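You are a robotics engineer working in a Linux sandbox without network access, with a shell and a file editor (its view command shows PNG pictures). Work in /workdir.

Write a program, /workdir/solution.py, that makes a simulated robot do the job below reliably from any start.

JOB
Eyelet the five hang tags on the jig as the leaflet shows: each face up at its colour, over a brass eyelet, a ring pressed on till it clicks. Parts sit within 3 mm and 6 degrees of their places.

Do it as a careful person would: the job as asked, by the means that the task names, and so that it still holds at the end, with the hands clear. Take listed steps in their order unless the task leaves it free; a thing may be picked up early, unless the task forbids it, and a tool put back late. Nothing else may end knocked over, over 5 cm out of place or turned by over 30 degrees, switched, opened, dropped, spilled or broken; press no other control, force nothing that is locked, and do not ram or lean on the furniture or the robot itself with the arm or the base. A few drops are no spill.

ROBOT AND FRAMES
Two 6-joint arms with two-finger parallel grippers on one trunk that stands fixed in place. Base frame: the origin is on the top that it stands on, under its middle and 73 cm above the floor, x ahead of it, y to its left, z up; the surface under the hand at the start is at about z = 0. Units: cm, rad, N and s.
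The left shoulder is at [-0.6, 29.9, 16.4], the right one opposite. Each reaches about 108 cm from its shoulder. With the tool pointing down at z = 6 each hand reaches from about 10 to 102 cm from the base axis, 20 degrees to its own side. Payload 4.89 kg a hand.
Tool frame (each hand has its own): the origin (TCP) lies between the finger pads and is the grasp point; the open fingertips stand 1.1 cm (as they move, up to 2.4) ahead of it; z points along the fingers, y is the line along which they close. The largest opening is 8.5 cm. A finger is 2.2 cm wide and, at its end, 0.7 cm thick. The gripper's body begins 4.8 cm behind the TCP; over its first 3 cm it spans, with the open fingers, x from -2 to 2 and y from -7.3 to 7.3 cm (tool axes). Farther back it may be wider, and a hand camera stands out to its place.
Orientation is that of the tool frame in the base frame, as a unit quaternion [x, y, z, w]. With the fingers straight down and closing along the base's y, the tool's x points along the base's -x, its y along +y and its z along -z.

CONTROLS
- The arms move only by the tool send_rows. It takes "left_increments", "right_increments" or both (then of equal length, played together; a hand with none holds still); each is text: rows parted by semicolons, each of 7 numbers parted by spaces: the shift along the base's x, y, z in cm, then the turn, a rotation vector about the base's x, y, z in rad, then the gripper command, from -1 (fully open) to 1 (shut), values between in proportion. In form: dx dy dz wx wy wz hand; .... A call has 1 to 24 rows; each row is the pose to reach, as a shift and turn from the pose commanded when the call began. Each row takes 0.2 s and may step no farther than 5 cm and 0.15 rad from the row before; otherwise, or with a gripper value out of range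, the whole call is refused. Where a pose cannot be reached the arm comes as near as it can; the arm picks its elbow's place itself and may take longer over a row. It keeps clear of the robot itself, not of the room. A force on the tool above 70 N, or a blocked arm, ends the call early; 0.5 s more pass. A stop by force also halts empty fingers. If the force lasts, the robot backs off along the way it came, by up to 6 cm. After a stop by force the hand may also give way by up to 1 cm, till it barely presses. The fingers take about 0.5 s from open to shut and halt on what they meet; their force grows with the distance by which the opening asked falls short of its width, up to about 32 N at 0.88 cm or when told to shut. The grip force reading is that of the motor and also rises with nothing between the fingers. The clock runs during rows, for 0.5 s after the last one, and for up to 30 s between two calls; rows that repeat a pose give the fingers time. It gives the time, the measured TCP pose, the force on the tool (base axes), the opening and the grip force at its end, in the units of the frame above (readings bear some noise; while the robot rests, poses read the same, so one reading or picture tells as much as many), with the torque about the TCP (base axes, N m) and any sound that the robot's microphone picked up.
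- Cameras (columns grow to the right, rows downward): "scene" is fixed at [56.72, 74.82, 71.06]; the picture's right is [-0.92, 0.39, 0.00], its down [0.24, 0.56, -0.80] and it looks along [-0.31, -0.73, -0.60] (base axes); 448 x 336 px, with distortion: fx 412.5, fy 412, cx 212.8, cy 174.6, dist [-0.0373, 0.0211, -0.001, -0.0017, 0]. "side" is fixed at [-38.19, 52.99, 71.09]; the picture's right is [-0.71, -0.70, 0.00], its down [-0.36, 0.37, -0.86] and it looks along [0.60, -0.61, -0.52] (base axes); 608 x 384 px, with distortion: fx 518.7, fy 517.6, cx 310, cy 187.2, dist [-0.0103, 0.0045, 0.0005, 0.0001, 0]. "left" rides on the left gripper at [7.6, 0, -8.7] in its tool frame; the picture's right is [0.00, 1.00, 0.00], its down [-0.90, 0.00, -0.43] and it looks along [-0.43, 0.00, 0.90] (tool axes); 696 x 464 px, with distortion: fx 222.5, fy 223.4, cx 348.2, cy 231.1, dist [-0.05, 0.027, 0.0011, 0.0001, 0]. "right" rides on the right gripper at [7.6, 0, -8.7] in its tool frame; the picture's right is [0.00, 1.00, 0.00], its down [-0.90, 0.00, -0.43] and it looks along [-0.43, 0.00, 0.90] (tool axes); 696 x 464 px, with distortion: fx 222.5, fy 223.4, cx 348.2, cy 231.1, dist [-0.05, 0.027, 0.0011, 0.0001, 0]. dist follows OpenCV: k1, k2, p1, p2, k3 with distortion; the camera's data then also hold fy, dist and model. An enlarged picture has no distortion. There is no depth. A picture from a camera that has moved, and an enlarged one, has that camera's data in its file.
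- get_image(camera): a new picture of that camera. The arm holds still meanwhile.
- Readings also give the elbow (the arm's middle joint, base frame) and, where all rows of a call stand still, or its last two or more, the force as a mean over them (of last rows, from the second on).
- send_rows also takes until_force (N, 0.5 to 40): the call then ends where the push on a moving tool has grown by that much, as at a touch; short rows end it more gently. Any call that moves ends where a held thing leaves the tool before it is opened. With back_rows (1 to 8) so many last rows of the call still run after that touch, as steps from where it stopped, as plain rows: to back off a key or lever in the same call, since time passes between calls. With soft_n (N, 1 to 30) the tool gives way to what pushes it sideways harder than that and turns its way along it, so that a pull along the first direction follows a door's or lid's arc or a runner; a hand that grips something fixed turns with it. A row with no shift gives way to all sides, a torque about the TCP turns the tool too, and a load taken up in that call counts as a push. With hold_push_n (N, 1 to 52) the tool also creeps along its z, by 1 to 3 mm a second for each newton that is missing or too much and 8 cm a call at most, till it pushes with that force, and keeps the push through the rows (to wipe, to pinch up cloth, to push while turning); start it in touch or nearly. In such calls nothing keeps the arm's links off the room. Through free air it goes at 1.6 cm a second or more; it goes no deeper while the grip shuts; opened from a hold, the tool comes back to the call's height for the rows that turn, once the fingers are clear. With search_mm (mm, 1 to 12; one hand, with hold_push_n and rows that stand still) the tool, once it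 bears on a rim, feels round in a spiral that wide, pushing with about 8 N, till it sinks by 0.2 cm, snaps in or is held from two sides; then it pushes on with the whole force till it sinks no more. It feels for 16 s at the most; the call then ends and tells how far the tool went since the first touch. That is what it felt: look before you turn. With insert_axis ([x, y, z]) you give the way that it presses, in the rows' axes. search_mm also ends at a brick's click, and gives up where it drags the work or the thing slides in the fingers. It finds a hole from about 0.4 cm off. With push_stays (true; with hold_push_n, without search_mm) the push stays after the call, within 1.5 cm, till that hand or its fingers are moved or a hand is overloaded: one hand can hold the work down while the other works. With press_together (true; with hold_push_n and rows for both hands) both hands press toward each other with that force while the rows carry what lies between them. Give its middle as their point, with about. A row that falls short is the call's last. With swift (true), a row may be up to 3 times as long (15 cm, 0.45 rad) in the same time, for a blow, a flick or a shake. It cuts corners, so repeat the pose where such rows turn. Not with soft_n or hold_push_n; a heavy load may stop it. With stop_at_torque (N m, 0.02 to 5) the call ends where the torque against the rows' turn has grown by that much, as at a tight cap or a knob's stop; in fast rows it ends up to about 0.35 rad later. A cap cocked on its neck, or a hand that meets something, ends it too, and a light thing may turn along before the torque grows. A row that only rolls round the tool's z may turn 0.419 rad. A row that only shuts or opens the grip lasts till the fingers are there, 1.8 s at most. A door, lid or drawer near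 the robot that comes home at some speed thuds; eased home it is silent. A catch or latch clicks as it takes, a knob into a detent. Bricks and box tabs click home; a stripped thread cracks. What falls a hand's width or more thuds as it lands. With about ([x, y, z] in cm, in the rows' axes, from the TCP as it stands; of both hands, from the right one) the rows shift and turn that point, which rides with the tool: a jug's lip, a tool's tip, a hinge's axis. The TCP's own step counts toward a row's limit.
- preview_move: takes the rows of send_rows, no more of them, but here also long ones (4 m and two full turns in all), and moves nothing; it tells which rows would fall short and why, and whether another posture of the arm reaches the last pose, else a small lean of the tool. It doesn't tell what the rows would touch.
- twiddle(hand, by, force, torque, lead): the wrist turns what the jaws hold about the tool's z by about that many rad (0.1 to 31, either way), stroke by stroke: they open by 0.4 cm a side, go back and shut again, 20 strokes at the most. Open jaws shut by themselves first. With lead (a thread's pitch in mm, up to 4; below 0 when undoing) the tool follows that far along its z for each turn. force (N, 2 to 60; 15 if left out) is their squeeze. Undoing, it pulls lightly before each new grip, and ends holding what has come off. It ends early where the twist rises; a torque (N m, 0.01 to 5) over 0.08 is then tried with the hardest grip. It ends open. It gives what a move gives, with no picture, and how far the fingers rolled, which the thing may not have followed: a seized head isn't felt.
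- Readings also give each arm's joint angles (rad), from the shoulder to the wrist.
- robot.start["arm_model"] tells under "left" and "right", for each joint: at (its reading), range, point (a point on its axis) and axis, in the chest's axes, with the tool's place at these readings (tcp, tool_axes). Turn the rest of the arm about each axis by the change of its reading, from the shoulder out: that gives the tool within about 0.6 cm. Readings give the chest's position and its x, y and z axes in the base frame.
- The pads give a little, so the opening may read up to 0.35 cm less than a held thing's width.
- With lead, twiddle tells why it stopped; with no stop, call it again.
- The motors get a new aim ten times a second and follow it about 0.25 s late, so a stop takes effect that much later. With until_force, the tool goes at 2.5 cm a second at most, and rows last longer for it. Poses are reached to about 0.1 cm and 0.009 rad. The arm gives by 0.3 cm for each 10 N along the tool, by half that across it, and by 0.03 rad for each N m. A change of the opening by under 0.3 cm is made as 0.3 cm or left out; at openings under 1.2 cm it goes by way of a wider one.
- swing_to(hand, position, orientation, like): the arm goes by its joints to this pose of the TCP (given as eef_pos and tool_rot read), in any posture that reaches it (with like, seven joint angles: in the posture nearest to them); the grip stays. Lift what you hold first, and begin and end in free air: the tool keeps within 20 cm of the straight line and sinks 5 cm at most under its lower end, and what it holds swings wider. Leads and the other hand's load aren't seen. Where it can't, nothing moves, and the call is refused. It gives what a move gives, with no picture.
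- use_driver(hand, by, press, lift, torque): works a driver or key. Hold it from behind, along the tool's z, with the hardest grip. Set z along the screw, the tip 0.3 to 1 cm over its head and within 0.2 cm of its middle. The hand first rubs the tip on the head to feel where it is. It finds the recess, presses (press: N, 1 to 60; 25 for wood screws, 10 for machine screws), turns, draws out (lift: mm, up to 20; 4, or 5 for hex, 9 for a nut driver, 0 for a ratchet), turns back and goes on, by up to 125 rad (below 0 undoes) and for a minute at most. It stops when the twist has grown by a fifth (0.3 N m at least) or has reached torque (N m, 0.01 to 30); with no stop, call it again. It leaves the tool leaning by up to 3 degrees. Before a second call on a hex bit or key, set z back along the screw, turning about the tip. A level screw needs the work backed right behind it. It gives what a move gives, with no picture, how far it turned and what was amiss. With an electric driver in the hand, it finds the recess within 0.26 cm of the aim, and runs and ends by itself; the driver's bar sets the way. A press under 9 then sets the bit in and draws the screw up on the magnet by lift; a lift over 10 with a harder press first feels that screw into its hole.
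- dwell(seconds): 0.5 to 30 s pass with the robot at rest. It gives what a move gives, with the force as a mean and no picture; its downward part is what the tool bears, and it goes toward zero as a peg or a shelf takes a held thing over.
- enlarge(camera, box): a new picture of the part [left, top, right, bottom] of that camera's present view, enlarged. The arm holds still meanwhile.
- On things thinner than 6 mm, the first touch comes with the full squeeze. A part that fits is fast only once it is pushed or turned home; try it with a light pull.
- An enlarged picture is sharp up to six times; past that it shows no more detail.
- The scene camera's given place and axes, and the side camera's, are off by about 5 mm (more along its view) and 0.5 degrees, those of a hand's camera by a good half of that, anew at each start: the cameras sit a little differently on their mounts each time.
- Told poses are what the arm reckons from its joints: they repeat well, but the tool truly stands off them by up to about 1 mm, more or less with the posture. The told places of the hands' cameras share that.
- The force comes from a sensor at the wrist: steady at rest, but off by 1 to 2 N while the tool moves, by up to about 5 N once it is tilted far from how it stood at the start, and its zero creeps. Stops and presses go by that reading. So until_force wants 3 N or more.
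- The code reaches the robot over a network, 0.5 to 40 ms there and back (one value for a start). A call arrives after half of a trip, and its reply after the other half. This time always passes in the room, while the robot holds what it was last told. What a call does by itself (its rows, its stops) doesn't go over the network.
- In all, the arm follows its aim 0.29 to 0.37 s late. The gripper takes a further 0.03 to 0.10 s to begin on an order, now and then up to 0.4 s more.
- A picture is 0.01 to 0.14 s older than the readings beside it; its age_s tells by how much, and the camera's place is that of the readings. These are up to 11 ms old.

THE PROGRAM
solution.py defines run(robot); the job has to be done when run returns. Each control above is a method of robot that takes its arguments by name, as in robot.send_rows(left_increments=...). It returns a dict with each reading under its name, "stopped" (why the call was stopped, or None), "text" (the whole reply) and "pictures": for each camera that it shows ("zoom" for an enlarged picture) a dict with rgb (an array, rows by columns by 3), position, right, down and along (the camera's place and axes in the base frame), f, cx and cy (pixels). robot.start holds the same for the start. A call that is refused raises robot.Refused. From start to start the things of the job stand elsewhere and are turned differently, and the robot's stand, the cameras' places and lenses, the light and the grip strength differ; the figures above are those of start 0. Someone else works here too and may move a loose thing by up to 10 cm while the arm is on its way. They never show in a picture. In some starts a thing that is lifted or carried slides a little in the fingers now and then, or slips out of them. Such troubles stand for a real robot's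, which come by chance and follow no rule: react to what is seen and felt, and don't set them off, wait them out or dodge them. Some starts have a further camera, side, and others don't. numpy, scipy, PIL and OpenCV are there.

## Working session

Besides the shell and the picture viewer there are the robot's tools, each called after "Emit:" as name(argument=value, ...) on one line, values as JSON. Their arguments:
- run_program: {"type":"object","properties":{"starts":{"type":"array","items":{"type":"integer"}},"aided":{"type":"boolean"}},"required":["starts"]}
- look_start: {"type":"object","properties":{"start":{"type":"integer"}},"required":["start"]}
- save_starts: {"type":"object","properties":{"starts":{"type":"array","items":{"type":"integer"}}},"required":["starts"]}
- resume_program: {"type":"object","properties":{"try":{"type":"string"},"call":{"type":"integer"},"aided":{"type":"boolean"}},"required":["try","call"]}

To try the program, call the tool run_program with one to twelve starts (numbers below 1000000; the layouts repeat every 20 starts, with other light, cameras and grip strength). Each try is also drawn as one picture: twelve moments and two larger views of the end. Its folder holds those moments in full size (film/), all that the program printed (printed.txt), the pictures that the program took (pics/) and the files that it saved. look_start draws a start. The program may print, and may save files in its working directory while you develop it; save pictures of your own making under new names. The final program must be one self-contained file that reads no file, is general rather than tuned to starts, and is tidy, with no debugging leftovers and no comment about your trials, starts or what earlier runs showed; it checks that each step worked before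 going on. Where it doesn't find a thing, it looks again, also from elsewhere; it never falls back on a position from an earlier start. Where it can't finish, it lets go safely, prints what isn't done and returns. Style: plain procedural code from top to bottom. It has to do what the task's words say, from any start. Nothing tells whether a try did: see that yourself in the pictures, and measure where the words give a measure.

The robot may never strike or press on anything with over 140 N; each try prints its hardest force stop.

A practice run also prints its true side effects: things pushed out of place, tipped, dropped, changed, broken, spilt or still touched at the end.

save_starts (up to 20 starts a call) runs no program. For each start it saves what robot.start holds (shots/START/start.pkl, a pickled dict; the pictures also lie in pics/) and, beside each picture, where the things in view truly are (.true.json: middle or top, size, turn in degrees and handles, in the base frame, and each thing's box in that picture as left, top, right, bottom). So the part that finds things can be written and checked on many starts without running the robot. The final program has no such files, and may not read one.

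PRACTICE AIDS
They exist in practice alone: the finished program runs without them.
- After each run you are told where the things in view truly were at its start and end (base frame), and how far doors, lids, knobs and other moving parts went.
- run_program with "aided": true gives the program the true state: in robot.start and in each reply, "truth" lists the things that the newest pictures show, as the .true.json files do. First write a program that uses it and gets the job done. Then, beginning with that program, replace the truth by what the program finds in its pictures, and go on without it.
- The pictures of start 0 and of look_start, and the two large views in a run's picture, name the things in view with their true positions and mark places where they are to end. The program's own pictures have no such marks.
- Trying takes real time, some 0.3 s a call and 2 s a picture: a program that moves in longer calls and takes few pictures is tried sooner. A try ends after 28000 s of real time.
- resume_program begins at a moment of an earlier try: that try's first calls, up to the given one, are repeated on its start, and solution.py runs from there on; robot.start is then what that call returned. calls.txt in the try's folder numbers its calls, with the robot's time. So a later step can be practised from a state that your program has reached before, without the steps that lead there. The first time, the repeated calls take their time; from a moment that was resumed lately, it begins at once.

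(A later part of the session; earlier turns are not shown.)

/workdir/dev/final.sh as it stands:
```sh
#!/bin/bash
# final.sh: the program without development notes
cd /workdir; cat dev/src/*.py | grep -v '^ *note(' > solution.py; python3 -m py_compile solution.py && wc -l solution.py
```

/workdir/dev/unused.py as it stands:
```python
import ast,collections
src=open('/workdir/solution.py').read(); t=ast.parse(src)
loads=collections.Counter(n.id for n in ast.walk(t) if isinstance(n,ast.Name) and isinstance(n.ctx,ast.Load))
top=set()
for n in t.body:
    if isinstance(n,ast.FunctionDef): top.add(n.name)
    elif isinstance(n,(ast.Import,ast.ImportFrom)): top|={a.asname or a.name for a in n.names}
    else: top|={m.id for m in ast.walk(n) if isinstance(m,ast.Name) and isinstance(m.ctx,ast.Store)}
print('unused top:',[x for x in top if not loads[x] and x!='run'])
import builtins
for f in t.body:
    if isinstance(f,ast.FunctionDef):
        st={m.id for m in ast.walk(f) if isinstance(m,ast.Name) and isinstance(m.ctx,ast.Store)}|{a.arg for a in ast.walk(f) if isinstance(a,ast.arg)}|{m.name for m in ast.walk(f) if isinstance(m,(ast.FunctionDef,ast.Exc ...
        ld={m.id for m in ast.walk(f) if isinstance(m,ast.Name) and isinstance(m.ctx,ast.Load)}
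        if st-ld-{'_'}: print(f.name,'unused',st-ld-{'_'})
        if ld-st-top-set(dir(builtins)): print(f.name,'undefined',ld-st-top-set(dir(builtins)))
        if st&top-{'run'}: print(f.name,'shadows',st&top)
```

```bash
cd /workdir; cat dev/src/60_find.py
```

```text
# ---------------------------------------------------------------- finding things

def load_solids(job, hand, view):
    held = job[hand]["held"]
    return [] if held is None else solids_at(SHAPES[held["kind"]]["solids"], view["tool"] @ held["grip"])


def patch_seen(job, view, jig, station, blockers=()):
    """The colour of a station's patch, or None where it is hidden."""
    points = carry(jig, grid(STATION_X[station] + PATCH_AT[0], PATCH_AT[1], 0.6, 0.4, 0.02))
    return colour_at(view, points, solids_at(jig_shape(job["laid"])["solids"], jig) + list(blockers))


def jig_in(job, hand, view, guess, reach, turn):
    """The jig's pose in a view, within reach (cm) and turn (rad) of the guess, or None."""
    shape, exact, blockers = jig_shape(job["laid"]), jig_shape(job["laid"], False), load_solids(job, hand, view)
    guesses = [guess @ spun(angle) for angle in 0.035 * np.arange(-int(turn / 0.035), int(turn / 0.035) + 1)]
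    rated = []
    for start in [guess] + [pose for _, pose in search(view, shape, guesses, reach, 3, blockers, count=3)]:
        score, pose = fit(view, shape, start, JIG_SPREAD, 0.7, blockers)
        # The stations look alike but for their colours, so a fit that is a station off must lose.
        if job[hand]["patches"] is not None:
            colours = [patch_seen(job, view, pose, station, blockers) for station in STATIONS]
            score -= 0.1 * sum(colour is not None and station_for(job, hand, colour) != station
                               for station, colour in enumerate(colours))
        rated.append((score - 0.08 * (apart(pose, guess) > 2 and reach < 20), pose))
    score, pose = max(rated, key=lambda pair: pair[0])
    note("jig", view, score, pose, [pair[0] for pair in rated])
    return fit(view, exact, pose, JIG_SPREAD, 0.2, blockers)[1] if score > 0.55 else None


def find_jig(job, hand):
    """Looks for the jig from above, from one place after another."""
    for x, y, yaw in ((27, 0, 0), (27, -6, np.pi / 2), (27, 6, -np.pi / 2), (34, 0, 0)):
        if go_to(job, hand, tool_pose((x, y, 25), yaw)):
            pose = jig_in(job, hand, look(job, hand), frame((27, 0, MAT_H + PLATE_H)), 22, np.pi)
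            if pose is not None:
                job["jig"] = pose
                return True
    return False


def find_leaflet(job, hand):
    if go_to(job, hand, tool_pose((42, 0, 30), 0)):
        view = look(job, hand)
        guesses = [frame((48, 0, MAT_H), (0, 0, angle)) for angle in np.linspace(-0.4, 0.4, 41)]
        score, pose = search(view, SHAPES["leaflet"], guesses, 14, 3)[0]
        note("leaflet", view, score, pose)
        job["leaflet"] = pose if score > 0.45 else None
    return job["leaflet"] is not None


def feel_plate(job, hand):
    """The height of the plate's middle as the fingertips feel it, or None."""
    job[hand]["opening"] = 1.2
    on_plate = job["jig"] @ frame((0, -0.3, finger_tip(1.2)))
    yaw = tool_yaw(tool_now(job, hand))
    goal = tool_pose(on_plate[:3, 3] - 1.2 * UP, yaw)
    if not go_to(job, hand, shifted(goal, 4.5 * UP)):
        return None
    short = lower(job, hand, goal, UP, 2.4)
    height = tool_now(job, hand)[2, 3] - finger_tip(opening_now(job, hand))
    rise(job, hand, 12)
    return height if short > 0.15 else None


def calibrate(job, hand):
    """Finds how a camera truly sits on its hand: the jig must look the same from four sides, at the height felt."""
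    arm, shape = job[hand], jig_shape(job["laid"], False)
    arm["opening"] = FULL_OPENING
    middle = job["jig"][:3, 3]
    ahead = heading(hand, bearing(middle - arm["foot"]), np.linalg.norm((middle - arm["foot"])[:2]))
    sightings = []
    for roll, height in ((2.3, 12), (0.8, 7), (-0.8, 12), (-2.3, 7)):
        if go_to(job, hand, tool_pose(middle + height * UP, ahead + SIDE[hand] * roll)):
            view = look(job, hand)
            pose = jig_in(job, hand, view, job["jig"], 2, 0.05)
            if pose is not None:
                sightings.append((view, pose, edge_pairs(view, shape, pose, 2)))
    height = feel_plate(job, hand) if len(sightings) >= 3 else None
    if height is None:
        return False
    jig = shifted(job["jig"], (height - middle[2]) * UP)

    def misfit(trial):
        return np.concatenate([misfit_of(pairs, stepped(view["told"], trial[:6]), view["lens"], stepped(jig, trial[6:]))
                               for view, _, pairs in sightings])

    weights, unknowns = np.concatenate([pairs[3] for _, _, pairs in sightings]), np.zeros(12)
    for tolerance in (20, 3, 1):
        unknowns = solve(misfit, weights, unknowns, np.r_[MOUNT_SPREAD, FELT_JIG_SPREAD], tolerance)
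    note("calibration", None, np.median(np.abs(misfit(unknowns))), unknowns, height)
    if np.median(np.abs(misfit(unknowns))) > 0.8:
        return False
    arm["mount_error"], job["jig"] = stepped(np.eye(4), unknowns[:6]), stepped(jig, unknowns[6:])
    arm["patches"] = patch_tints(job, sightings)
    # The height counts only if the jig still stood in its place when it was felt.
    pose = jig_in(job, hand, look(job, hand), job["jig"], 2, 0.05)
    if pose is None or apart(pose, job["jig"]) > 0.6:
        arm["mount_error"] = np.eye(4)
        return False
    return arm["patches"] is not None


def grid(x, y, half_x, half_y, z):
    return np.array([(x + dx, y + dy, z) for dx in np.linspace(-half_x, half_x, 7)
                     for dy in np.linspace(-half_y, half_y, 5)])


def tint(colour):
    """Where a colour lies on the colour wheel; near 0 for white and grey."""
    red, green, blue = np.log(np.asarray(colour) + 15)
    return np.array([red - (green + blue) / 2, (green - blue) * np.sqrt(0.75)])


def patch_tints(job, sightings):
    """The tint of each station's colour patch over several views, or None."""
    tints = []
    for station in STATIONS:
        colours = [patch_seen(job, view, pose, station) for view, pose, _ in sightings]
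        seen = [tint(colour) for colour in colours if colour is not None]
        if not seen:
            return None
        tints.append(np.median(seen, axis=0))
    return np.array(tints)


def station_for(job, hand, colour):
    """The station whose patch is most like a tag's colour."""
    patches = job[hand]["patches"]
    tints = np.vstack([patches, tint(colour)]) - patches[np.linalg.norm(patches, axis=1).argmin()]
    tints /= np.linalg.norm(tints, axis=1, keepdims=True) + 0.15
    return int(np.linalg.norm(tints[:-1] - tints[-1], axis=1).argmin())


def resting(kind, place, lean, angle):
    """A round part over place that leans about the level axis at angle, its lowest point on the level of place."""
    shape = SHAPES[kind]
    pose = frame(turn=lean * direction(angle)) @ frame((0, 0, -shape["level"]))
    return shifted(pose, place - carry(pose, shape["rims"][:, :3])[:, 2].min() * UP)


def foot_of(part):
    """The point on the ground under a part's middle."""
    shape = SHAPES[part["kind"]]
    middle = carry(part["pose"], (0, 0, shape["level"]))
    return np.r_[middle[:2], carry(part["pose"], shape["rims"][:, :3])[:, 2].min()]


def kind_by_colour(view, kind, pose):
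    """The round part whose colour, brass or black, fills the outline at pose; None if neither is seen there."""
    body = np.vstack([round_rim(radius, z, 1)[:, :3] for radius, z in FILLINGS[kind]])
    inside = colour_at(view, carry(pose, body), solids_at(SHAPES[kind]["solids"], pose))
    if inside is None:
        return None
    note("colour", None, kind, inside, inside[:2].mean() - inside[2])
    if inside[:2].mean() - inside[2] > 20 + 0.12 * inside.mean():
        return "eyelet"
    # A ring that lies flat may glare, but one on its side looks dark.
    return "ring" if abs(pose[2, 2]) > 0.75 or inside.mean() < 85 else None


def round_part_in(view, kind, place, reach):
    """A round part near place, upright, leaning or overturned: its pose, or None."""
    shape, best = SHAPES[kind], (0.0, None)
    for lean, count, handicap in LEANS[kind]:
        if best[0] < 0.75:
            guess = search(view, shape, [resting(kind, place, lean, angle) for angle in around(count)], reach, 14)[0][1]
            score, pose = fit(view, shape, guess, (0.4, 0.4, 0.4, 0.2, 0.2, 1e-3), 0.17)
            best = max(best, (score - handicap, pose), key=lambda pair: pair[0])
    score, pose = best
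    if score > 0.3 and tilt(pose) < 0.07:
        score, pose = fit(view, shape, frame(pose[:3, 3]), (0.4, 0.4, 0.4, 1e-3, 1e-3, 1e-3), 0.06)
    note(kind, view, score, pose)
    if score < 0.55 or kind_by_colour(view, kind, pose) != kind:
        return None
    # A ring is alike either way up.
    return stepped(pose, (0, 0, RING_H, np.pi, 0, 0)) if kind == "ring" and pose[2, 2] < 0 else pose


def tag_in(view, guess, reach, blockers):
    """A tag near the guess, pointing either way, level or aslant: its pose, or None."""
    shape, best = SHAPES["tag"], (0.0, None)
    level, back = frame(middle_of("tag", guess), (0, 0, bearing(guess[:3, 0]))), frame(-middle_of("tag", np.eye(4)))
    for slant in [(roll, pitch, 0) for pitch in (0, 0.3, -0.3) for roll in (0, 0.4, -0.4)]:
        for turn in (0, np.pi):
            if best[0] < 0.85:
                guesses = [level @ spun(turn + angle) @ frame(turn=slant) @ back for angle in np.linspace(-.12, .12, 7)]
                start = search(view, shape, guesses, reach, 5, blockers)[0][1]
                score, pose = fit(view, shape, start, (0.4, 0.4, 0.5, 0.2, 0.1, 0.05), 0.4, blockers)
                hole = fit(view, TAG_HOLE, pose, (0.05, 0.05, 0.05, 1e-3, 1e-3, 1e-3), 0.0, blockers)[0]
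                covered = hidden(carry(pose, TAG_HOLE["rims"][:, :3]), view["camera"][:3, 3], blockers).mean() > 0.5
                best = max(best, (score * min(1.0, 0.4 + max(hole, 0.5 * covered)), pose), key=lambda pair: pair[0])
    note("tag", view, *best)
    return best[1] if best[0] > 0.7 else None


def tag_station(job, hand, view, pose, blockers):
    """The station to which the colour at a tag's pose belongs, or None where that is hidden."""
    colour = colour_at(view, carry(pose, grid(-3.5, 0, 4.2, 1.8, TAG_H)), blockers)
    return None if colour is None else station_for(job, hand, colour)


def tag_blockers(job, skip=None):
    """What may hide a tag, set a little low so that it doesn't hide one that lies on it."""
    return solids_at(jig_solids(job) + loose_solids(job, skip), frame(-0.15 * UP))


def look_closely(job, hand, kind, guess, skip=None):
    """An enlarged look at a loose part within a centimetre of the guess. Gives the part, or None."""
    view = look(job, hand, kind, guess, 1.3)
    if kind != "tag":
        pose = round_part_in(view, kind, foot_of(dict(kind=kind, pose=guess)), 1.0)
        return None if pose is None else dict(kind=kind, pose=pose, station=None)
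    blockers = tag_blockers(job, skip)
    pose = tag_in(view, guess, 1.0, blockers)
    station = None if pose is None else tag_station(job, hand, view, pose, blockers)
    return None if station is None else dict(kind=kind, pose=pose, station=station)


def spots(view, kind, masks):
    """Where a wide view shows something small that is brass or black, as the kind is: (strength, point) pairs."""
    scale, eye = 4, view["camera"][:3, 3]
    centre = np.r_[(eye[:2] + view["tool"][:2, 3]) / 2, MAT_H + 0.3]
    image, points, valid = plan_view(view, centre, 42 * scale, scale)
    tone = np.log(np.maximum(image, 0) + 12)
    sign = (tone[..., :2].mean(2) - tone[..., 2] if kind == "eyelet" else -tone.mean(2)).astype(np.float32)
    wide = cv2.getStructuringElement(cv2.MORPH_ELLIPSE, (4 * scale + 1,) * 2)
    masked = cv2.dilate(hidden(points.reshape(-1, 3), eye, masks).reshape(sign.shape).astype(np.uint8), None) > 0
    small = cv2.GaussianBlur(cv2.morphologyEx(sign, cv2.MORPH_TOPHAT, wide) * ~masked, (0, 0), 0.6 * scale)
    peaks = (small == cv2.dilate(small, wide)) & (cv2.erode(valid.astype(np.uint8), wide) > 0) & (small > 0.15)
    return list(zip(small[peaks], points[peaks]))


def known_parts(job):
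    """The kind and pose of each part that is accounted for."""
    return ([(part["kind"], part["pose"]) for part in job["loose"]]
            + [(kind, job["jig"] @ seat(station, kind)) for station, kind in job["laid"]])


def is_new(job, part, eye):
    """Whether a part is none of the known ones: a tag by its colour, a round part by where the eye sees it."""
    if part["kind"] == "tag":
        taken = [each["station"] for each in job["loose"]] + [station for station, kind in job["laid"] if kind == "tag"]
        return part["station"] not in [None] + taken
    sight = middle_of(part["kind"], part["pose"]) - eye
    return all(np.linalg.norm(np.cross(middle_of(kind, pose) - eye, sight)) > 1.3 * np.linalg.norm(sight)
               for kind, pose in known_parts(job) if kind == part["kind"])


def round_suspects(job, view, kind, jig_too):
    """Where a wide view may show a round part, on the table or else on top of the jig: (score, part) pairs."""
    eye, jig = view["camera"][:3, 3], jig_solids(job)
    masks = solids_at([block((0, -LEAFLET_HALF - 1, -1), (20, LEAFLET_HALF + 1, 3))], job["leaflet"])
    masks += stand_solids(job) + ([] if jig_too else jig)
    for each, pose in known_parts(job):
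        if each != "tag" or not jig_too:
            masks += solids_at([block(*solid[1:3]) for solid in SHAPES[each]["solids"][:1]], pose)
    levels = np.arange(job["jig"][2, 3] + 1.5, MAT_H, -0.1)
    for strength, point in spots(view, kind, masks):
        ray = eye + np.outer((levels - eye[2]) / (point[2] - eye[2]), point - eye)
        ground = ray[np.argmax(np.r_[hidden(ray, eye, jig)[:-1], True])]
        place = ground + (ground - eye) * 0.4 / (ground[2] - eye[2]) - 0.4 * UP
        score, pose = search(view, SHAPES[kind], [frame(place)], 0.8, 7)[0]
        yield 1.5 * score * min(1.0, strength / 0.3), dict(kind=kind, pose=pose)


def tag_suspects(job, hand, view, jig_too):
    """Where a wide view may show a tag, low over the table or else on top of the jig: (score, part) pairs."""
    shape, eye, blockers = SHAPES["tag"], view["camera"][:3, 3], tag_blockers(job)
    for level in (MAT_H + STAND_H, job["jig"][2, 3] + 1.5)[:1 + jig_too]:
        guesses = [frame((*eye[:2], level), (0, 0, angle)) for angle in around(72)]
        for _, guess in search(view, shape, guesses, 26, 3, count=20):
            score, pose = fit(view, shape, guess, (0.5, 0.5, 0.6, 0.15, 0.1, 0.1), 0.6, blockers)
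            yield score - 0.15, dict(kind="tag", pose=pose, station=tag_station(job, hand, view, pose, blockers))


def middle_of(kind, pose):
    return carry(pose, ((TAG_NOSE - TAG_TAIL) / 2 if kind == "tag" else 0, 0, SHAPES[kind]["level"]))


def failures(job, part):
    """How often the hand has failed at the place where a part lies."""
    middle = frame(middle_of(part["kind"], part["pose"]))
    return sum(apart(failed, middle) < 0.5 * SHAPES[part["kind"]]["size"] + 1.0 for failed in job["failed"])


def missing(job, kind):
    """How many parts of a kind are neither on the jig nor known to lie somewhere."""
    return len(STATIONS) - sum(each == kind for each, _ in known_parts(job))


def note_parts(job, hand, view, kind, jig_too):
    """Takes a close look at what a wide view suggests, the likeliest first, and notes the parts that are new."""
    eye, tried = view["camera"][:3, 3], []
    rated = tag_suspects(job, hand, view, jig_too) if kind == "tag" else round_suspects(job, view, kind, jig_too)
    rated = sorted(rated, key=lambda pair: -pair[0])
    note("suspects", view, kind, [(round(score, 2), guess["pose"][:3, 3]) for score, guess in rated])
    for score, guess in rated:
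        middle = middle_of(kind, guess["pose"])
        worth = score > 0.45 and apart(guess["pose"], view["camera"]) < 30 and is_new(job, guess, eye)
        untried = len(tried) < 8 and all(np.linalg.norm(middle - at) > 1.5 for at in tried)
        if worth and untried and missing(job, kind) > 0:
            tried.append(middle)
            part = look_closely(job, hand, kind, guess["pose"])
            if part is not None and is_new(job, part, eye):
                job["loose"].insert(0, part)


def forget(job, part):
    job["loose"] = [each for each in job["loose"] if each is not part]


def recheck_tags(job, view, noted):
    """Forgets those of the tags noted earlier that a wide view shows to have been shifted since."""
    for part in noted:
        if part["kind"] == "tag" and apart(part["pose"], view["camera"]) < 18:
            spread = (0.2, 0.2, 0.2, 0.02, 0.02, 0.03)
            if 0 < fit(view, SHAPES["tag"], part["pose"], spread, 0.2, tag_blockers(job, part))[0] < 0.75:
                note("shifted", view, part["station"])
                forget(job, part)


def outlooks_round(job, place):
    """Places (x, y, height, yaw) from which to look for a thing that was lost at place, the nearest first."""
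    foot = job[hand_near(place)]["foot"]
    outward = bearing(place - foot)
    x, y, _ = foot + max(WRIST_REACH[0] + 2, np.hypot(*(place - foot)[:2])) * direction(outward)
    return ([(x, y, 17, outward + turn) for turn in (1.8, -1.2, 0.3)]
            + sorted(OUTLOOKS, key=lambda at: np.hypot(*at[:2] - place[:2])))


def survey(job, kinds, lost_at=None):
    """Looks over the table, from one place after another, till all parts of these kinds are accounted for."""
    earlier = [part for part in job["loose"] if part["kind"] in kinds]
    for x, y, height, yaw in OUTLOOKS if lost_at is None else outlooks_round(job, lost_at):
        wanted = [kind for kind in kinds if missing(job, kind) > 0]
        hand = hand_near((x, y))
        job[hand]["opening"] = FULL_OPENING
        if wanted and go_to(job, hand, tool_pose((x, y, height), yaw)):
            view = look(job, hand)
            for kind in wanted:
                note_parts(job, hand, view, kind, jig_too=bool(job["homes"]))
            recheck_tags(job, view, earlier)
            earlier = []
```

```bash
cd /workdir; cat dev/src/70_steps.py dev/src/80_run.py
```

```text
# ---------------------------------------------------------------- taking parts

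def holding(job, hand):
    return job[hand]["held"] is not None and opening_now(job, hand) > job[hand]["opening"] + 0.3


def let_go(job, hand):
    """Opens just wide enough to free the part, and rises clear of it."""
    held, job[hand]["held"] = job[hand]["held"], None
    set_opening(job, hand, max(held["width"], opening_now(job, hand)) + 0.75)
    rise(job, hand, HOVER)


def close_on(job, hand, part, grip, tool):
    """Comes down to the tool pose along the fingers, grips, and lifts. Gives whether the hand holds the part."""
    arm, width, axis = job[hand], grip["width"], -tool[:3, 2]
    arm["opening"] = width + 1.0
    if not move(job, hand, [shifted(tool, 3 * axis)]):
        forget(job, part)
        if lower(job, hand, tool, axis, 1.5) < PARTS[part["kind"]]["spare"]:
            in_hand = inv(tool_now(job, hand)) @ tool @ grip["grip"]
            arm["held"] = dict(part, width=width, grip=shifted(in_hand, (0, -in_hand[1, 3], 0)))
            closed = set_opening(job, hand, grip["least"] - 0.45, until_force=25.0)
            if not grip["least"] < closed < width + 0.35:
                arm["held"] = None
                set_opening(job, hand, width + 0.75)
    move(job, hand, [drawn_back(tool)], stride=1.5)
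    return arm["held"] is not None


def take(job, part, hand, poses, grip):
    """Picks a loose part up as planned. Gives whether it did; a part that was touched or not seen is forgotten."""
    kind, was = part["kind"], part["pose"]
    job[hand]["opening"] = grip["width"] + 2.0
    if not move(job, hand, poses):
        seen = look_closely(job, hand, kind, was, part)
        if seen is None or seen["station"] != part["station"]:
            forget(job, part)
        else:
            part["pose"] = seen["pose"] if kind == "tag" else turned_like(seen["pose"], was)
            if np.linalg.norm(change(was, part["pose"]) / (0.7, 0.7, 2, 0.15, 0.15, 0.15)) > 1:
                return False
            if close_on(job, hand, part, grip, shifted(part["pose"] @ inv(was) @ grip["tool"], -grip["sink"] * UP)):
                return True
    job["failed"].append(grip["tool"])
    return False


def crowding(part, shift, points):
    """How much would lie under and close round a part after a shift; what would bar its way counts most."""
    body = SHAPES[part["kind"]]["rims"][:, :3]
    level = frame(part["pose"][:3, 3] + shift, (0, 0, bearing(part["pose"][:3, 0])))
    local = carry(inv(level), points)[:, :2]
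    gaps = np.maximum(body[:, :2].min(0) - local, local - body[:, :2].max(0)).max(1)
    barring = (points[:, 2] > carry(level, (0, 0, 0.3))[2]) & (points[:, 2] < 6) & (gaps < 0)
    return np.clip(1.5 - gaps, 0, 1.5).sum() + 5 * barring.sum()


def pushes(job, part):
    """Ways to push a part along by its edge, with the shut fingertips: (cost, hand, first pose, last pose)."""
    kind, points, boxes = part["kind"], obstacle_points(job, skip=part), hand_boxes(0.0)
    middle, solids = middle_of(kind, part["pose"]), firm_solids(job, part) + loose_solids(job, part)
    body = carry(part["pose"], SHAPES[kind]["rims"][:, :3]) - middle
    homes = [middle_of(kind, home["pose"]) for home in job["homes"] if home["kind"] == kind]
    field = np.array([job["jig"][:3, 3]] + homes)
    for angle in bearing(part["pose"][:3, 0]) + around(4 if kind == "tag" else 12):
        way = direction(angle)
        line = body[np.abs(body @ np.cross(UP, way)) < 0.9]
        rear = (line @ way).min()
        height = line[line @ way < rear + 0.3, 2].min() - 0.3 + finger_tip(0)
        start = middle + (rear - PAD_HALF - 0.4) * way + height * UP
        path = [tool_pose(start + run * way, angle) for run in 0.5 * np.arange(9)]
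        lifts = np.maximum.accumulate(headroom(path, 0.0, 0.9, solids))
        for run, lift in ((0.5 * index, lifts[index]) for index in (3, 5, 8) if lifts[index] < 0.42):
            cost = 0.01 * crowding(part, run * way, points) + lift - 0.3 * run
            # Beyond the jig and the places where such parts were found lie the mat's edges and the leaflet.
            cost += 0.6 * np.linalg.norm(np.clip(middle + run * way, field.min(0), field.max(0)) - middle - run * way)
            cost += sum(1.0 for earlier in job["pushed"] if apart(earlier, path[0]) < 2.0)
            for first in (shifted(path[0], lift * UP) @ spun(turn) for turn in around(2)):
                for hand in HANDS:
                    room = awkwardness(job, hand, shifted(first, 0.3 * UP), boxes, points)
                    yield cost + room + 1.5 * (hand != hand_near(middle)), hand, first, shifted(first, run * way)


def push_clear(job, part):
    """Pushes a part that can't be gripped where it lies toward more room."""
    options = sorted((option for option in pushes(job, part) if option[0] < np.inf), key=lambda option: option[0])
    job["failed"].append(frame(middle_of(part["kind"], part["pose"])))
    note("pushes", None, [(option[0], option[1], option[2][:3, 3], option[3][:3, 3] - option[2][:3, 3]) for option in options[:6]])
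    for _, hand, first, last in options[:12]:
        park(job, other(hand))
        job[hand]["opening"] = 0.0
        poses = route_to(job, hand, hover_over(first), [first, last])
        if poses is not None:
            job["pushed"].append(first)
            if not move(job, hand, poses):
                lift = max(0.0, lower(job, hand, first, UP, 2.0, 3.0)) + 0.03
                move(job, hand, [shifted(first, lift * UP), shifted(last, lift * UP)], stride=0.3, until_force=5.0)
                rise(job, hand, HOVER)
                forget(job, part)
            return


def see_grip(job, hand):
    """Measures how the held part lies between the pads. Gives whether it is seen there."""
    held = job[hand]["held"]
    kind, grip, shape = held["kind"], held["grip"], SHAPES[held["kind"]]
    if kind != "tag":
        grip = grip @ spun(bearing(grip[1, :3]) - np.pi / 2)
    view = look(job, hand, kind, tool_now(job, hand) @ grip, 0.8)
    expected, pivot = view["tool"] @ grip, frame(carry(inv(grip), (0, 0, finger_tip(held["width"]) - 0.5)))
    starts, spread = [expected], (0.4, 0.1, 0.3, 0.15 if kind == "tag" else 0.02, 0.3, 0.02)
    for pitches in ((0,), (-0.1, 0.1), (-0.2, -0.35, -0.5, -0.7), (0.2, 0.35, 0.5, 0.7)):
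        guesses = [expected @ pivot @ frame(turn=(0, pitch, 0)) @ inv(pivot) for pitch in pitches]
        starts.append(search(view, shape, guesses, 1.0, 16)[0][1])
    fits = [fit(view, shape, start, spread, 0.15, expected=expected) for start in starts]
    score, pose = max(fits, key=lambda pair: pair[0])
    note("grip " + kind, view, score, pose, change(np.eye(4), inv(expected) @ pose), [pair[0] for pair in fits])
    # The pads' edges and shadows spoil the match somewhat.
    seen = score > PARTS[kind]["match"] - 0.08
    if seen:
        held["grip"] = inv(view["tool"]) @ pose
    return seen


# ---------------------------------------------------------------- laying parts on the jig

def laid_solids(job, station, kinds):
    return [solid for kind in kinds if (station, kind) in job["laid"]
            for solid in solids_at(SHAPES[kind]["solids"], job["jig"] @ seat(station, kind))]


def track_jig(job, hand):
    """Checks from where the hand stands that the jig is still in its place, and follows it if not."""
    was = job["jig"]
    pose = jig_in(job, hand, look(job, hand), was, 11, 0.04)
    if pose is None:
        find_jig(job, hand)
        return False
    job["jig"] = pose
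    return apart(pose, was) < 1.0


def peg_of(kind):
    return "anvil" if kind == "eyelet" else "eyelet"


def peg_in_sight(job, hand, station, tool):
    """Whether the camera, with the hand at tool, sees past the held part to the peg that it goes over."""
    held = job[hand]["held"]
    shape, pose = SHAPES[peg_of(held["kind"])], job["jig"] @ seat(station, peg_of(held["kind"]))
    blockers = solids_at(gripper_solids(opening_now(job, hand), 0.2), tool)
    blockers += solids_at(SHAPES[held["kind"]]["solids"], tool @ held["grip"])
    points = carry(pose, shape["rims"][::4, :3])
    camera = camera_at(job, hand, tool)
    pixels = to_pixels(camera, job[hand]["lens"], points)
    inside = ((pixels > 20) & (pixels < job[hand]["picture_size"] - 20)).all(1)
    return np.mean(inside & ~hidden(points, camera[:3, 3], blockers)) > 0.85


def see_seat(job, hand, station, kind):
    """Where a part is to go, measured on the pin or the eyelet that it goes over; None if that isn't there."""
    peg = peg_of(kind)
    expected, target = job["jig"] @ seat(station, peg), job["jig"] @ seat(station, kind)
    if not peg_in_sight(job, hand, station, tool_now(job, hand)):
        return target
    view = look(job, hand, peg, expected, 0.8)
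    blockers = load_solids(job, hand, view) + laid_solids(job, station, ["tag"])
    guess = search(view, SHAPES[peg], [expected], 0.4, 30, blockers)[0][1]
    score, pose = fit(view, SHAPES[peg], guess, (0.2, 0.2, 0.06, 0.003, 0.003, 1e-3), 0.08, blockers, expected)
    note("seat " + peg, view, score, pose, change(expected, pose))
    return shifted(target, pose[:3, 3] - expected[:3, 3]) if score > 0.45 else None


def viewpoints(job, hand, station, tool):
    """Poses near the hover from which the peg can be seen, the nearest first, and last the hover itself."""
    forward = direction(tool_yaw(tool))
    aside = np.cross(UP, forward)
    aside *= 1 if (job["jig"][:3, 3] - tool[:3, 3]) @ aside > 0 else -1
    shifts = [(0, 0), (-2, 0), (0, 5.5), (0, -5.5), (3, 5.5), (3, -5.5), (0, 7), (0, -7)]
    poses = [shifted(hover_over(tool), a * forward + b * aside) for a, b in shifts]
    return [pose for pose in poses if peg_in_sight(job, hand, station, pose)] + [hover_over(tool)]


def bring(job, hand, station, skip=0):
    """Carries the held part to where its seat can be seen; skip picks another side. Gives whether it got there."""
    target = job["jig"] @ seat(station, job[hand]["held"]["kind"])
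    tools = [tool for _, tool in set_downs(job, hand, job[hand]["held"], target, obstacle_points(job, target=target))]
    for tool in (tools[skip:] + tools[:skip])[:10]:
        for stop in viewpoints(job, hand, station, tool):
            poses = route_to(job, hand, stop, [hover_over(tool), tool])
            if poses is not None:
                return not move(job, hand, poses)
    return False


def thread(job, hand, target, feel):
    """Lowers the held part over its peg, feeling round for it if asked. Gives whether it may be let go."""
    kind, grip = job[hand]["held"]["kind"], job[hand]["held"]["grip"]
    depth, axis = PARTS[kind]["peg"] - PARTS[kind]["seat"], target[:3, 2]
    goal = (target if kind == "tag" else turned_like(target, tool_now(job, hand) @ grip)) @ inv(grip)
    if move(job, hand, [hover_over(goal), shifted(goal, (depth + 1.2) * axis)], stride=2.0):
        return False
    short = lower(job, hand, shifted(goal, -0.15 * axis), axis, depth + 0.55) - 0.15
    note("thread", None, kind, short, change(goal, tool_now(job, hand)))
    if feel and abs(short - depth) < 0.35 and holding(job, hand):
        play(job, hand, [job[hand]["aim"]] * 3, hold_push_n=8, search_mm=3, insert_axis=list(-axis))
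        short = (tool_now(job, hand)[:3, 3] - goal[:3, 3]) @ axis
        note("felt", None, kind, short, change(goal, tool_now(job, hand)))
    if short < depth - 0.3:
        return True
    rise(job, hand, HOVER)
    return False


def seated(job, hand, station, kind):
    """The pose of a part that the hand's camera shows in its seat, or None."""
    expected, shape = job["jig"] @ seat(station, kind), SHAPES[kind]
    view = look(job, hand, kind, expected, 0.9)
    blockers = laid_solids(job, station, list(PARTS)[list(PARTS).index(kind) + 1:])
    guess = search(view, shape, [expected], 0.6, 10 if kind == "tag" else 20, blockers)[0][1]
    spread = (0.3, 0.3, 0.15, 0.05, 0.05, 0.05 if kind == "tag" else 1e-3)
    score, pose = fit(view, shape, guess, spread, 0.12, blockers, expected)
    off = change(np.eye(4), inv(expected) @ pose)
    note("seated " + kind, view, score, pose, off)
    limits = (0.35, 0.35, 0.3, 0.06, 0.04, 0.05) if kind == "tag" else (0.35, 0.35, 0.4, 0.12, 0.12, 1.0)
    right_colour = kind == "tag" or kind_by_colour(view, kind, pose) == kind
    return pose if score > PARTS[kind]["match"] and right_colour and (np.abs(off) < limits).all() else None


def stand_over(job, hand, station, turn=0.0):
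    """Brings an empty, upright hand over a station, this one if it can, about turn from how it stands.

    Gives the hand that stands there, or None.
    """
    target = job["jig"] @ seat(station, "ring")
    points, yaw = obstacle_points(job, target=target), tool_yaw(tool_now(job, hand)) + turn
    as_if = dict(kind="ring", grip=inv(grip_on("ring", 0, 0)), width=2 * RING_R)
    for each in (hand, other(hand)):
        options = set_downs(job, each, as_if, turned_like(target, spun(yaw)), points)
        options.sort(key=lambda pair: pair[0] + 0.5 * abs(wrapped(tool_yaw(pair[1]) - yaw)))
        for _, tool in options[:8]:
            park(job, other(each))
            poses = route_to(job, each, hover_over(tool), [tool])
            if poses is not None:
                job[each]["opening"] = 5.2
                return None if move(job, each, poses) else each
    return None


def confirm(job, hand, station, kind):
    """Whether a part sits in its seat, as seen from where the hand is or else from another side."""
    if seated(job, hand, station, kind) is not None:
        return True
    hand = stand_over(job, hand, station, 1.6)
    if hand is not None:
        track_jig(job, hand)
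    return hand is not None and seated(job, hand, station, kind) is not None


def set_aside(job, hand):
    """Sets the held part down in a free place, or else where the hand is."""
    held, points = job[hand]["held"], obstacle_points(job)
    tools = (tool for place in free_places(job, held) for _, tool in set_downs(job, hand, held, place, points)[:5])
    for tool in tools:
        poses = route_to(job, hand, hover_over(tool), [tool])
        if poses is not None:
            move(job, hand, poses)
            break
    if holding(job, hand):
        lower(job, hand, shifted(job[hand]["aim"], -carry(job[hand]["aim"] @ held["grip"], 0.3 * UP)[2] * UP), UP, 2.6)
    let_go(job, hand)


def lay(job, hand, station):
    """Lays the held part in its seat, and ends with an empty hand. Gives whether the part sits there."""
    kind, misses, tracked = job[hand]["held"]["kind"], 0, False
    for _ in range(7):
        there = holding(job, hand) and bring(job, hand, station, 3 * misses)
        if not holding(job, hand):
            break
        if there and not tracked and not track_jig(job, hand):
            tracked = True
            continue
        target = see_seat(job, hand, station, kind) if there and see_grip(job, hand) else None
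        if target is not None and (thread(job, hand, target, misses > 0) or not holding(job, hand)):
            let_go(job, hand)
            return confirm(job, hand, station, kind)
        misses, tracked = misses + 1, False
        if misses == 4:
            break
    if holding(job, hand):
        set_aside(job, hand)
    else:
        job[hand]["held"] = None
    return False


def press(job, hand, station):
    """Presses a ring with the shut fingertips, harder step by step, till it clicks. Gives whether it did."""
    clicks, seen = job["clicks"], False
    for attempt in range(3):
        hand = stand_over(job, hand, station, 1.2 * attempt)
        if hand is None:
            return False
        if attempt:
            track_jig(job, hand)
        ring = seated(job, hand, station, "ring")
        if ring is None:
            continue
        seen = True
        axis, top = job["jig"][:3, 2], ring[:3, 3] + (RING_H + finger_tip(0)) * job["jig"][:3, 2]
        goal = frame(top, lean_to(axis)) @ tool_pose((0, 0, 0), tool_yaw(tool_now(job, hand)))
        set_opening(job, hand, 0.0)
        move(job, hand, [shifted(goal, 2 * axis)])
        idle, depth = np.array(job["reading"][hand + "_force"]), 0.0
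        short = lower(job, hand, shifted(goal, -0.7 * axis), axis, 1.4) - 0.7
        touch = job[hand]["aim"]
        while abs(short) < 0.55 and job["clicks"] == clicks and depth < 3.2:
            push = (job["reading"][hand + "_force"] - idle) @ axis
            if push > PRESS_LIMIT - 3:
                break
            depth += min(12.0, PRESS_LIMIT - push) * GIVE
            if play(job, hand, steps_through(job[hand]["aim"], [shifted(touch, -depth * axis)], 0.2), pressing=True):
                break
        note("press", None, station, short, depth, job["reading"][hand + "_force"], job["clicks"] - clicks)
        play(job, hand, steps_through(job[hand]["aim"], [shifted(touch, 0.4 * axis)], 0.25))
        rise(job, hand, HOVER - 1)
        if job["clicks"] > clicks:
            return True
    if not seen:
        job["laid"].discard((station, "ring"))
    return False


# ---------------------------------------------------------------- the job

def prepare(job):
    """Clears the hands, finds the leaflet and the jig, and calibrates both cameras. Gives whether all that worked."""
    for hand in HANDS:
        tool = tool_now(job, hand)
        move(job, hand, [shifted(tool, (40 - tool[2, 3]) * UP), tool_pose((38, tool[1, 3], 40), 0)])
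    if not any(find_leaflet(job, hand) for hand in HANDS):
        return False
    return all(any(find_jig(job, hand) and calibrate(job, hand) for _ in range(3)) for hand in HANDS)


def fill(job, station, kind):
    """Fetches a part for a station and lays it there. Gives the hand that did it, or None."""
    lost_at = None
    for _ in range(14):
        if lost_at is not None or not parts_for(job, station, kind):
            survey(job, [kind], lost_at)
        parts = parts_for(job, station, kind)
        if not parts:
            return None
        part, target = parts[0], job["jig"] @ seat(station, kind)
        overturned = kind != "tag" and tilt(part["pose"]) > 0.7
        setbacks = failures(job, part)
        if overturned:
            places = free_places(job, part)
            grips, target = righting_grips(part), places[setbacks % len(places)]
        else:
            grips = tag_grips(job, part) if kind == "tag" else round_grips(part)
        plan, last_seen = plan_grip(job, part, grips, target), part["pose"]
        if setbacks % 4 == 3 or setbacks and plan is None:
            push_clear(job, part)
        elif plan is None:
            job["failed"].append(frame(middle_of(kind, part["pose"])))
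        elif take(job, part, *plan):
            hand = plan[0]
            if overturned:
                set_aside(job, hand)
            elif lay(job, hand, station):
                job["laid"].add((station, kind))
                return hand
            last_seen = tool_now(job, hand)
        lost_at = last_seen[:3, 3] if missing(job, kind) > 0 else None
    return None


def parts_for(job, station, kind):
    """The loose parts that would do, but for a tag under another. The one found last, maybe in the way, is first."""
    parts = [part for part in job["loose"] if part["kind"] == kind and part["station"] in (None, station)]
    if kind == "tag":
        face = grid(-3.4, 0, 4.7, 1.9, TAG_H + 0.25)
        parts = [part for part in parts
                 if not hidden(carry(part["pose"], face), 1e4 * UP, loose_solids(job, part)).any()]
    return sorted(parts, key=lambda part: failures(job, part))


def do_station(job, station, kind):
    """Lays a part at a station, unless it is there; a ring is pressed home too, unless it clicked as it was laid."""
    clicks = job["clicks"]
    hand = hand_near(job["jig"][:3, 3]) if (station, kind) in job["laid"] else fill(job, station, kind)
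    if kind == "ring" and hand is not None and (job["clicks"] > clicks or press(job, hand, station)):
        job["pressed"].add(station)


def run(robot):
    job = new_job(robot)
    if prepare(job):
        survey(job, ["tag", "eyelet", "ring"])
        job["homes"] = [dict(part) for part in job["loose"]]
        below = None
        for kind in PARTS:
            # Further rounds look afresh and take up what is still undone.
            for _ in range(3):
                for station in STATIONS:
                    if station not in job["pressed"] and (below is None or (station, below) in job["laid"]):
                        do_station(job, station, kind)
                job["loose"] = [part for part in job["loose"] if part["kind"] != kind]
            below = kind
    for hand in HANDS:
        park(job, hand)
    for station in STATIONS:
        undone = [kind + " not laid" for kind in PARTS if (station, kind) not in job["laid"]]
        if station not in job["pressed"]:
            print("Not done at station %d: %s" % (station + 1, ", ".join(undone + ["ring not pressed home"])))
```

```bash
cd /workdir; grep -n -E '^[<>] |^ring |^colour|^grip|^seated|^thread|^press|DROP|drop' runs/032_start352/log.txt | awk -F: '$1>0' | tail -n 190 | head -n 125 | cut -c1-170
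```

```text
540:> take <[ 34.46 -35.37   0.94] [-0.026  0.29   0.006]> right
542:ring v109 0.763 <[ 34.61 -35.34   0.82] [-0. -0. -0.]>
543:colour  ring [30.866 29.182 24.86 ] 5.163368
544:< take False c440
545:> take <[ 34.61 -35.34   0.82] [-0.    -0.     0.002]> right
547:ring v110 0.753 <[ 34.65 -35.36   0.63] [ 0. -0. -0.]>
548:colour  ring [14.543 12.155 10.368] 2.981206
549:grip plan ring cost 0.00 sink 0.00 part in tool <[ 0.   -0.    2.75] [-0.613 -3.081  0.   ]>
555:< take True c449
556:> lay right 1
559:grip ring v112 0.673 <[30.31 -4.6   8.26] [-0.014 -0.037  0.618]> [ 0.082 -0.021 -0.07  -0.008 -0.021 -0.   ] [0.673 0.673 0.673 0.317 0.671]
564:thread  ring 0.069 [ 0.049 -0.016  0.07  -0.002  0.003 -0.003]
567:seated ring v114 0.733 <[30.28 -4.72  3.48] [ 0.007 -0.003 -2.127]> [-0.007  0.068  0.104 -0.01  -0.005 -0.   ]
568:colour  ring [7.072 5.427 7.595] -1.3459449
569:< lay True c460
570:< fill right c460
571:> press right 1
573:seated ring v115 0.729 <[30.29 -4.74  3.48] [ 0.012 -0.006 -2.127]> [ 0.007  0.088  0.099 -0.005 -0.002 -0.   ]
574:colour  ring [7.682 5.676 7.218] -0.53908587
581:press  1 -0.033 0.720 [-3.700 -2.800 16.500] 1
584:< press True c471
585:> fill 2 ring
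586:> take <[ 42.86 -17.5    0.6 ] [ 0. -0. -0.]> right
588:ring v116 0.762 <[ 42.78 -17.46   0.65] [-0. -0. -0.]>
589:colour  ring [11.593  9.786  9.363] 1.326539
590:grip plan ring cost 0.00 sink 0.00 part in tool <[ 0.   -0.    2.75] [ 0.613 -3.081 -0.   ]>
596:< take True c480
597:> lay right 2
600:grip ring v118 0.642 <[24.86 -1.28  8.21] [-0.008 -0.039  1.006]> [ 0.093 -0.022 -0.082 -0.011 -0.019 -0.   ] [0.636 0.637 0.642 0.341 0.629]
605:thread  ring 0.047 [-0.007  0.018  0.047  0.001 -0.003 -0.   ]
608:seated ring v120 0.747 <[24.78 -1.42  3.39] [ 0.022 -0.019 -2.127]> [ 0.086  0.036  0.076  0.01  -0.001  0.   ]
609:colour  ring [5.591 6.961 9.326] -3.0504875
610:< lay True c491
611:< fill right c491
612:> press right 2
614:seated ring v121 0.752 <[24.8  -1.42  3.42] [ 0.022 -0.021 -2.127]> [ 0.078  0.057  0.101  0.011 -0.002  0.   ]
615:colour  ring [6.618 6.779 9.59 ] -2.8913689
623:press  2 -0.062 1.080 [-3.400 -4.700 25.100] 1
626:< press True c503
627:> fill 3 ring
628:> take <[ 42.   -29.01   0.67] [-0. -0. -0.]> right
630:ring v122 0.710 <[ 42.01 -28.94   0.66] [-0. -0. -0.]>
631:colour  ring [ 8.222 11.848  9.334] 0.7011223
632:grip plan ring cost 0.00 sink 0.00 part in tool <[-0.    0.    2.75] [-0.    -3.142  0.   ]>
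638:< take True c512
639:> lay right 3
642:grip ring v124 0.633 <[19.37  2.09  8.11] [ 0.    -0.042  1.014]> [ 0.093 -0.026 -0.097 -0.012 -0.025 -0.   ] [0.628 0.633 0.629 0.349 0.631]
647:thread  ring 0.693 [-0.033  0.01   0.692 -0.001 -0.001  0.   ]
651:grip ring v127 0.608 <[19.34  2.03  8.29] [-0.007 -0.023  0.228]> [ 0.003 -0.004 -0.003 -0.005 -0.003 -0.   ] [0.606 0.606 0.604 0.309 0.608]
656:thread  ring -0.001 [0.098 0.04  0.001 0.002 0.003 0.002]
659:seated ring v129 0.729 <[19.35  2.04  3.35] [ 0.009 -0.015 -2.13 ]> [-0.008  0.007  0.092 -0.003 -0.005 -0.   ]
660:colour  ring [ 8.514  9.202 14.65 ] -5.7921753
661:< lay True c532
662:< fill right c532
663:> press right 3
665:seated ring v130 0.718 <[19.36  2.05  3.34] [ 0.011 -0.024 -2.13 ]> [-0.019  0.01   0.081  0.005 -0.007  0.   ]
666:colour  ring [ 7.128  8.139 13.202] -5.5684037
673:press  3 -0.047 0.720 [-2.200 -4.300 17.200] 1
676:< press True c543
677:> fill 4 ring
678:> take <[ 37.33 -17.5    0.67] [-0. -0. -0.]> right
680:ring v131 0.752 <[ 37.3  -17.45   0.66] [-0.  0. -0.]>
681:colour  ring [10.835  9.594  9.084] 1.1307535
682:grip plan ring cost 0.00 sink 0.00 part in tool <[ 0.   -0.    2.75] [ 0.613 -3.081 -0.   ]>
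688:< take True c552
689:> lay right 4
690:   c554 t711.5 DROPPED row 10 [16.7  4.2 10.8] None left the tool
692:< lay False c555
693:> survey [ring] [13.83  5.45 10.85]
701:ring v134 0.537 <[ 1.71 -6.3   1.58] [-0.001 -0.917 -0.001]>
702:ring v135 0.350 <[5.46 2.44 1.57] [ 0.376 -0.894  0.003]>
705:ring v137 0.267 <[14.8  12.76  4.49] [-0.753 -1.367  0.031]>
706:ring v138 0.511 <[ 4.21 -2.14  1.68] [ 1.    -0.003 -0.002]>
711:ring v140 0.344 <[33.89 -2.2   4.49] [-0.856 -1.43  -0.026]>
712:ring v141 0.672 <[20.12  9.07  3.52] [-0.511 -0.917 -0.066]>
713:colour  ring [155.067 156.601 155.633] 0.20103455
718:ring v143 0.294 <[24.98  9.51  2.02] [-0.059 -0.046  0.   ]>
722:ring v145 0.237 <[20.37  9.03  3.98] [-0.381 -0.961  0.009]>
731:ring v149 0.260 <[31.27  1.74  4.03] [-0.685 -0.673 -0.005]>
732:ring v150 0.292 <[37.06 -1.51  4.37] [-0.445 -1.581 -0.02 ]>
738:ring v153 0.210 <[31.36 26.91  1.15] [-0.013 -0.486 -0.003]>
750:ring v158 0.592 <[41.5  67.48  1.72] [-1.357 -0.009  0.009]>
751:colour  ring [41.184 29.669 19.432] 15.995163
752:< survey None c635
753:> take <[41.5  67.48  1.72] [-1.357 -0.009  0.009]> left
755:ring v159 0.292 <[40.7  68.26  1.82] [ 1.465 -0.    -0.   ]>
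756:< take False c639
757:> survey [ring] [41.501 67.483  1.722]
760:ring v161 0.138 <[55.55 68.62  1.17] [ 0.095  0.477 -0.022]>
764:ring v163 0.605 <[29.4  70.18  1.75] [ 1.512  0.404 -0.001]>
765:colour  ring [ 1.231  2.432 16.148] -14.317006
766:< survey None c648
767:> take <[29.4  70.18  1.75] [ 1.512  0.404 -0.001]> left
770:ring v164 0.065 <[30.52 70.78  0.68] [ 0.026 -0.022  0.   ]>
771:< take False c653
772:> survey [ring] [29.404 70.182  1.746]
775:ring v166 0.550 <[25.92 41.22  1.61] [ 0.001 -1.121  0.   ]>
776:colour  ring [81.595 71.17  50.618] 25.76424
777:< survey None c657
778:> take <[25.92 41.22  1.61] [ 0.001 -1.121  0.   ]> left
781:ring v167 0.266 <[24.6  40.14  1.98] [ 0.001  1.484 -0.001]>
782:< take False c662
783:> survey [ring] [25.916 41.222  1.609]
797:ring v174 0.311 <[24.82  8.53  3.16] [-1.085  1.11  -0.017]>
800:ring v176 0.189 <[32.06 26.4   1.65] [-0.036 -1.101 -0.02 ]>
804:ring v178 0.164 <[41.82 68.59  1.64] [-0.001  1.021  0.   ]>
810:ring v180 0.465 <[33.84 -2.28  4.59] [-0.857 -1.432 -0.027]>
811:ring v181 0.671 <[20.15  8.99  3.59] [-0.511 -0.918 -0.066]>
812:colour  ring [148.958 151.461 150.161] 0.048858643
813:ring v182 0.262 <[39.5  -3.87  4.2 ] [-0.457  0.065 -0.015]>
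816:ring v184 0.222 <[20.31  9.69  3.12] [-0.003 -0.058  0.   ]>
821:ring v187 0.263 <[31.13  2.24  4.03] [0.74  1.346 0.032]>
822:ring v188 0.321 <[36.23 -1.14  4.25] [ 0.446  1.463 -0.052]>
831:< survey None c725
832:< fill None c725
833:> fill 4 ring
834:> survey [ring] None
842:ring v195 0.235 <[30.46  1.71  3.01] [-0.049  0.052  0.   ]>
843:ring v196 0.308 <[36.2  -1.25  4.27] [ 0.41   1.435 -0.025]>
846:ring v198 0.205 <[39.28 -3.98  4.22] [-0.4    0.05  -0.011]>
854:ring v202 0.315 <[24.74  8.65  3.15] [-1.104  1.099  0.003]>
860:ring v205 0.250 <[20.62  9.36  3.25] [-0.29  -0.389  0.016]>
863:ring v207 0.343 <[33.04 -1.88  4.49] [ 0.758  1.263 -0.025]>
864:ring v208 0.673 <[20.08  8.93  3.58] [-0.512 -0.916 -0.067]>
865:colour  ring [157.166 159.305 157.967] 0.2688141
```

```bash
cd /workdir; bash dev/final.sh; python3 dev/unused.py; awk 'length>120' solution.py; grep -n -E 'note\(|open\(|pickle|print\(|imwrite|truth|DEBUG' solution.py; ls shots | head -30 | tr '\n' ' '; python3 - <<'E'
import json,glob,collections
c=collections.Counter()
for f in glob.glob('/workdir/shots/*/pics/*scene*.true.json'):
    d=json.load(open(f))
    things=d if isinstance(d,list) else d.get('things',d)
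    for t in things:
        c[t['name'] if isinstance(t,dict) else t]+=1
print(c)
E
```

```text
1684 solution.py
unused top: []
rectangle shadows {'x'}
jig_shape shadows {'x'}
to_pixels shadows {'x'}
obstacle_points shadows {'x'}
headroom shadows {'x'}
find_jig shadows {'x'}
grid shadows {'x'}
outlooks_round shadows {'x'}
survey shadows {'x'}
1684:            print("Not done at station %d: %s" % (station + 1, ", ".join(undone + ["ring not pressed home"])))
0 1 10 11 12 13 14 15 16 17 18 19 2 3 4 5 6 7 8 9 Counter({'brass eyelet': 100, 'black snap ring': 100, 'eyelet jig': 20, 'red hang tag': 20, 'yellow hang tag': 20, 'green hang tag': 20, 'blue hang tag': 20, 'white hang tag': 20})
```

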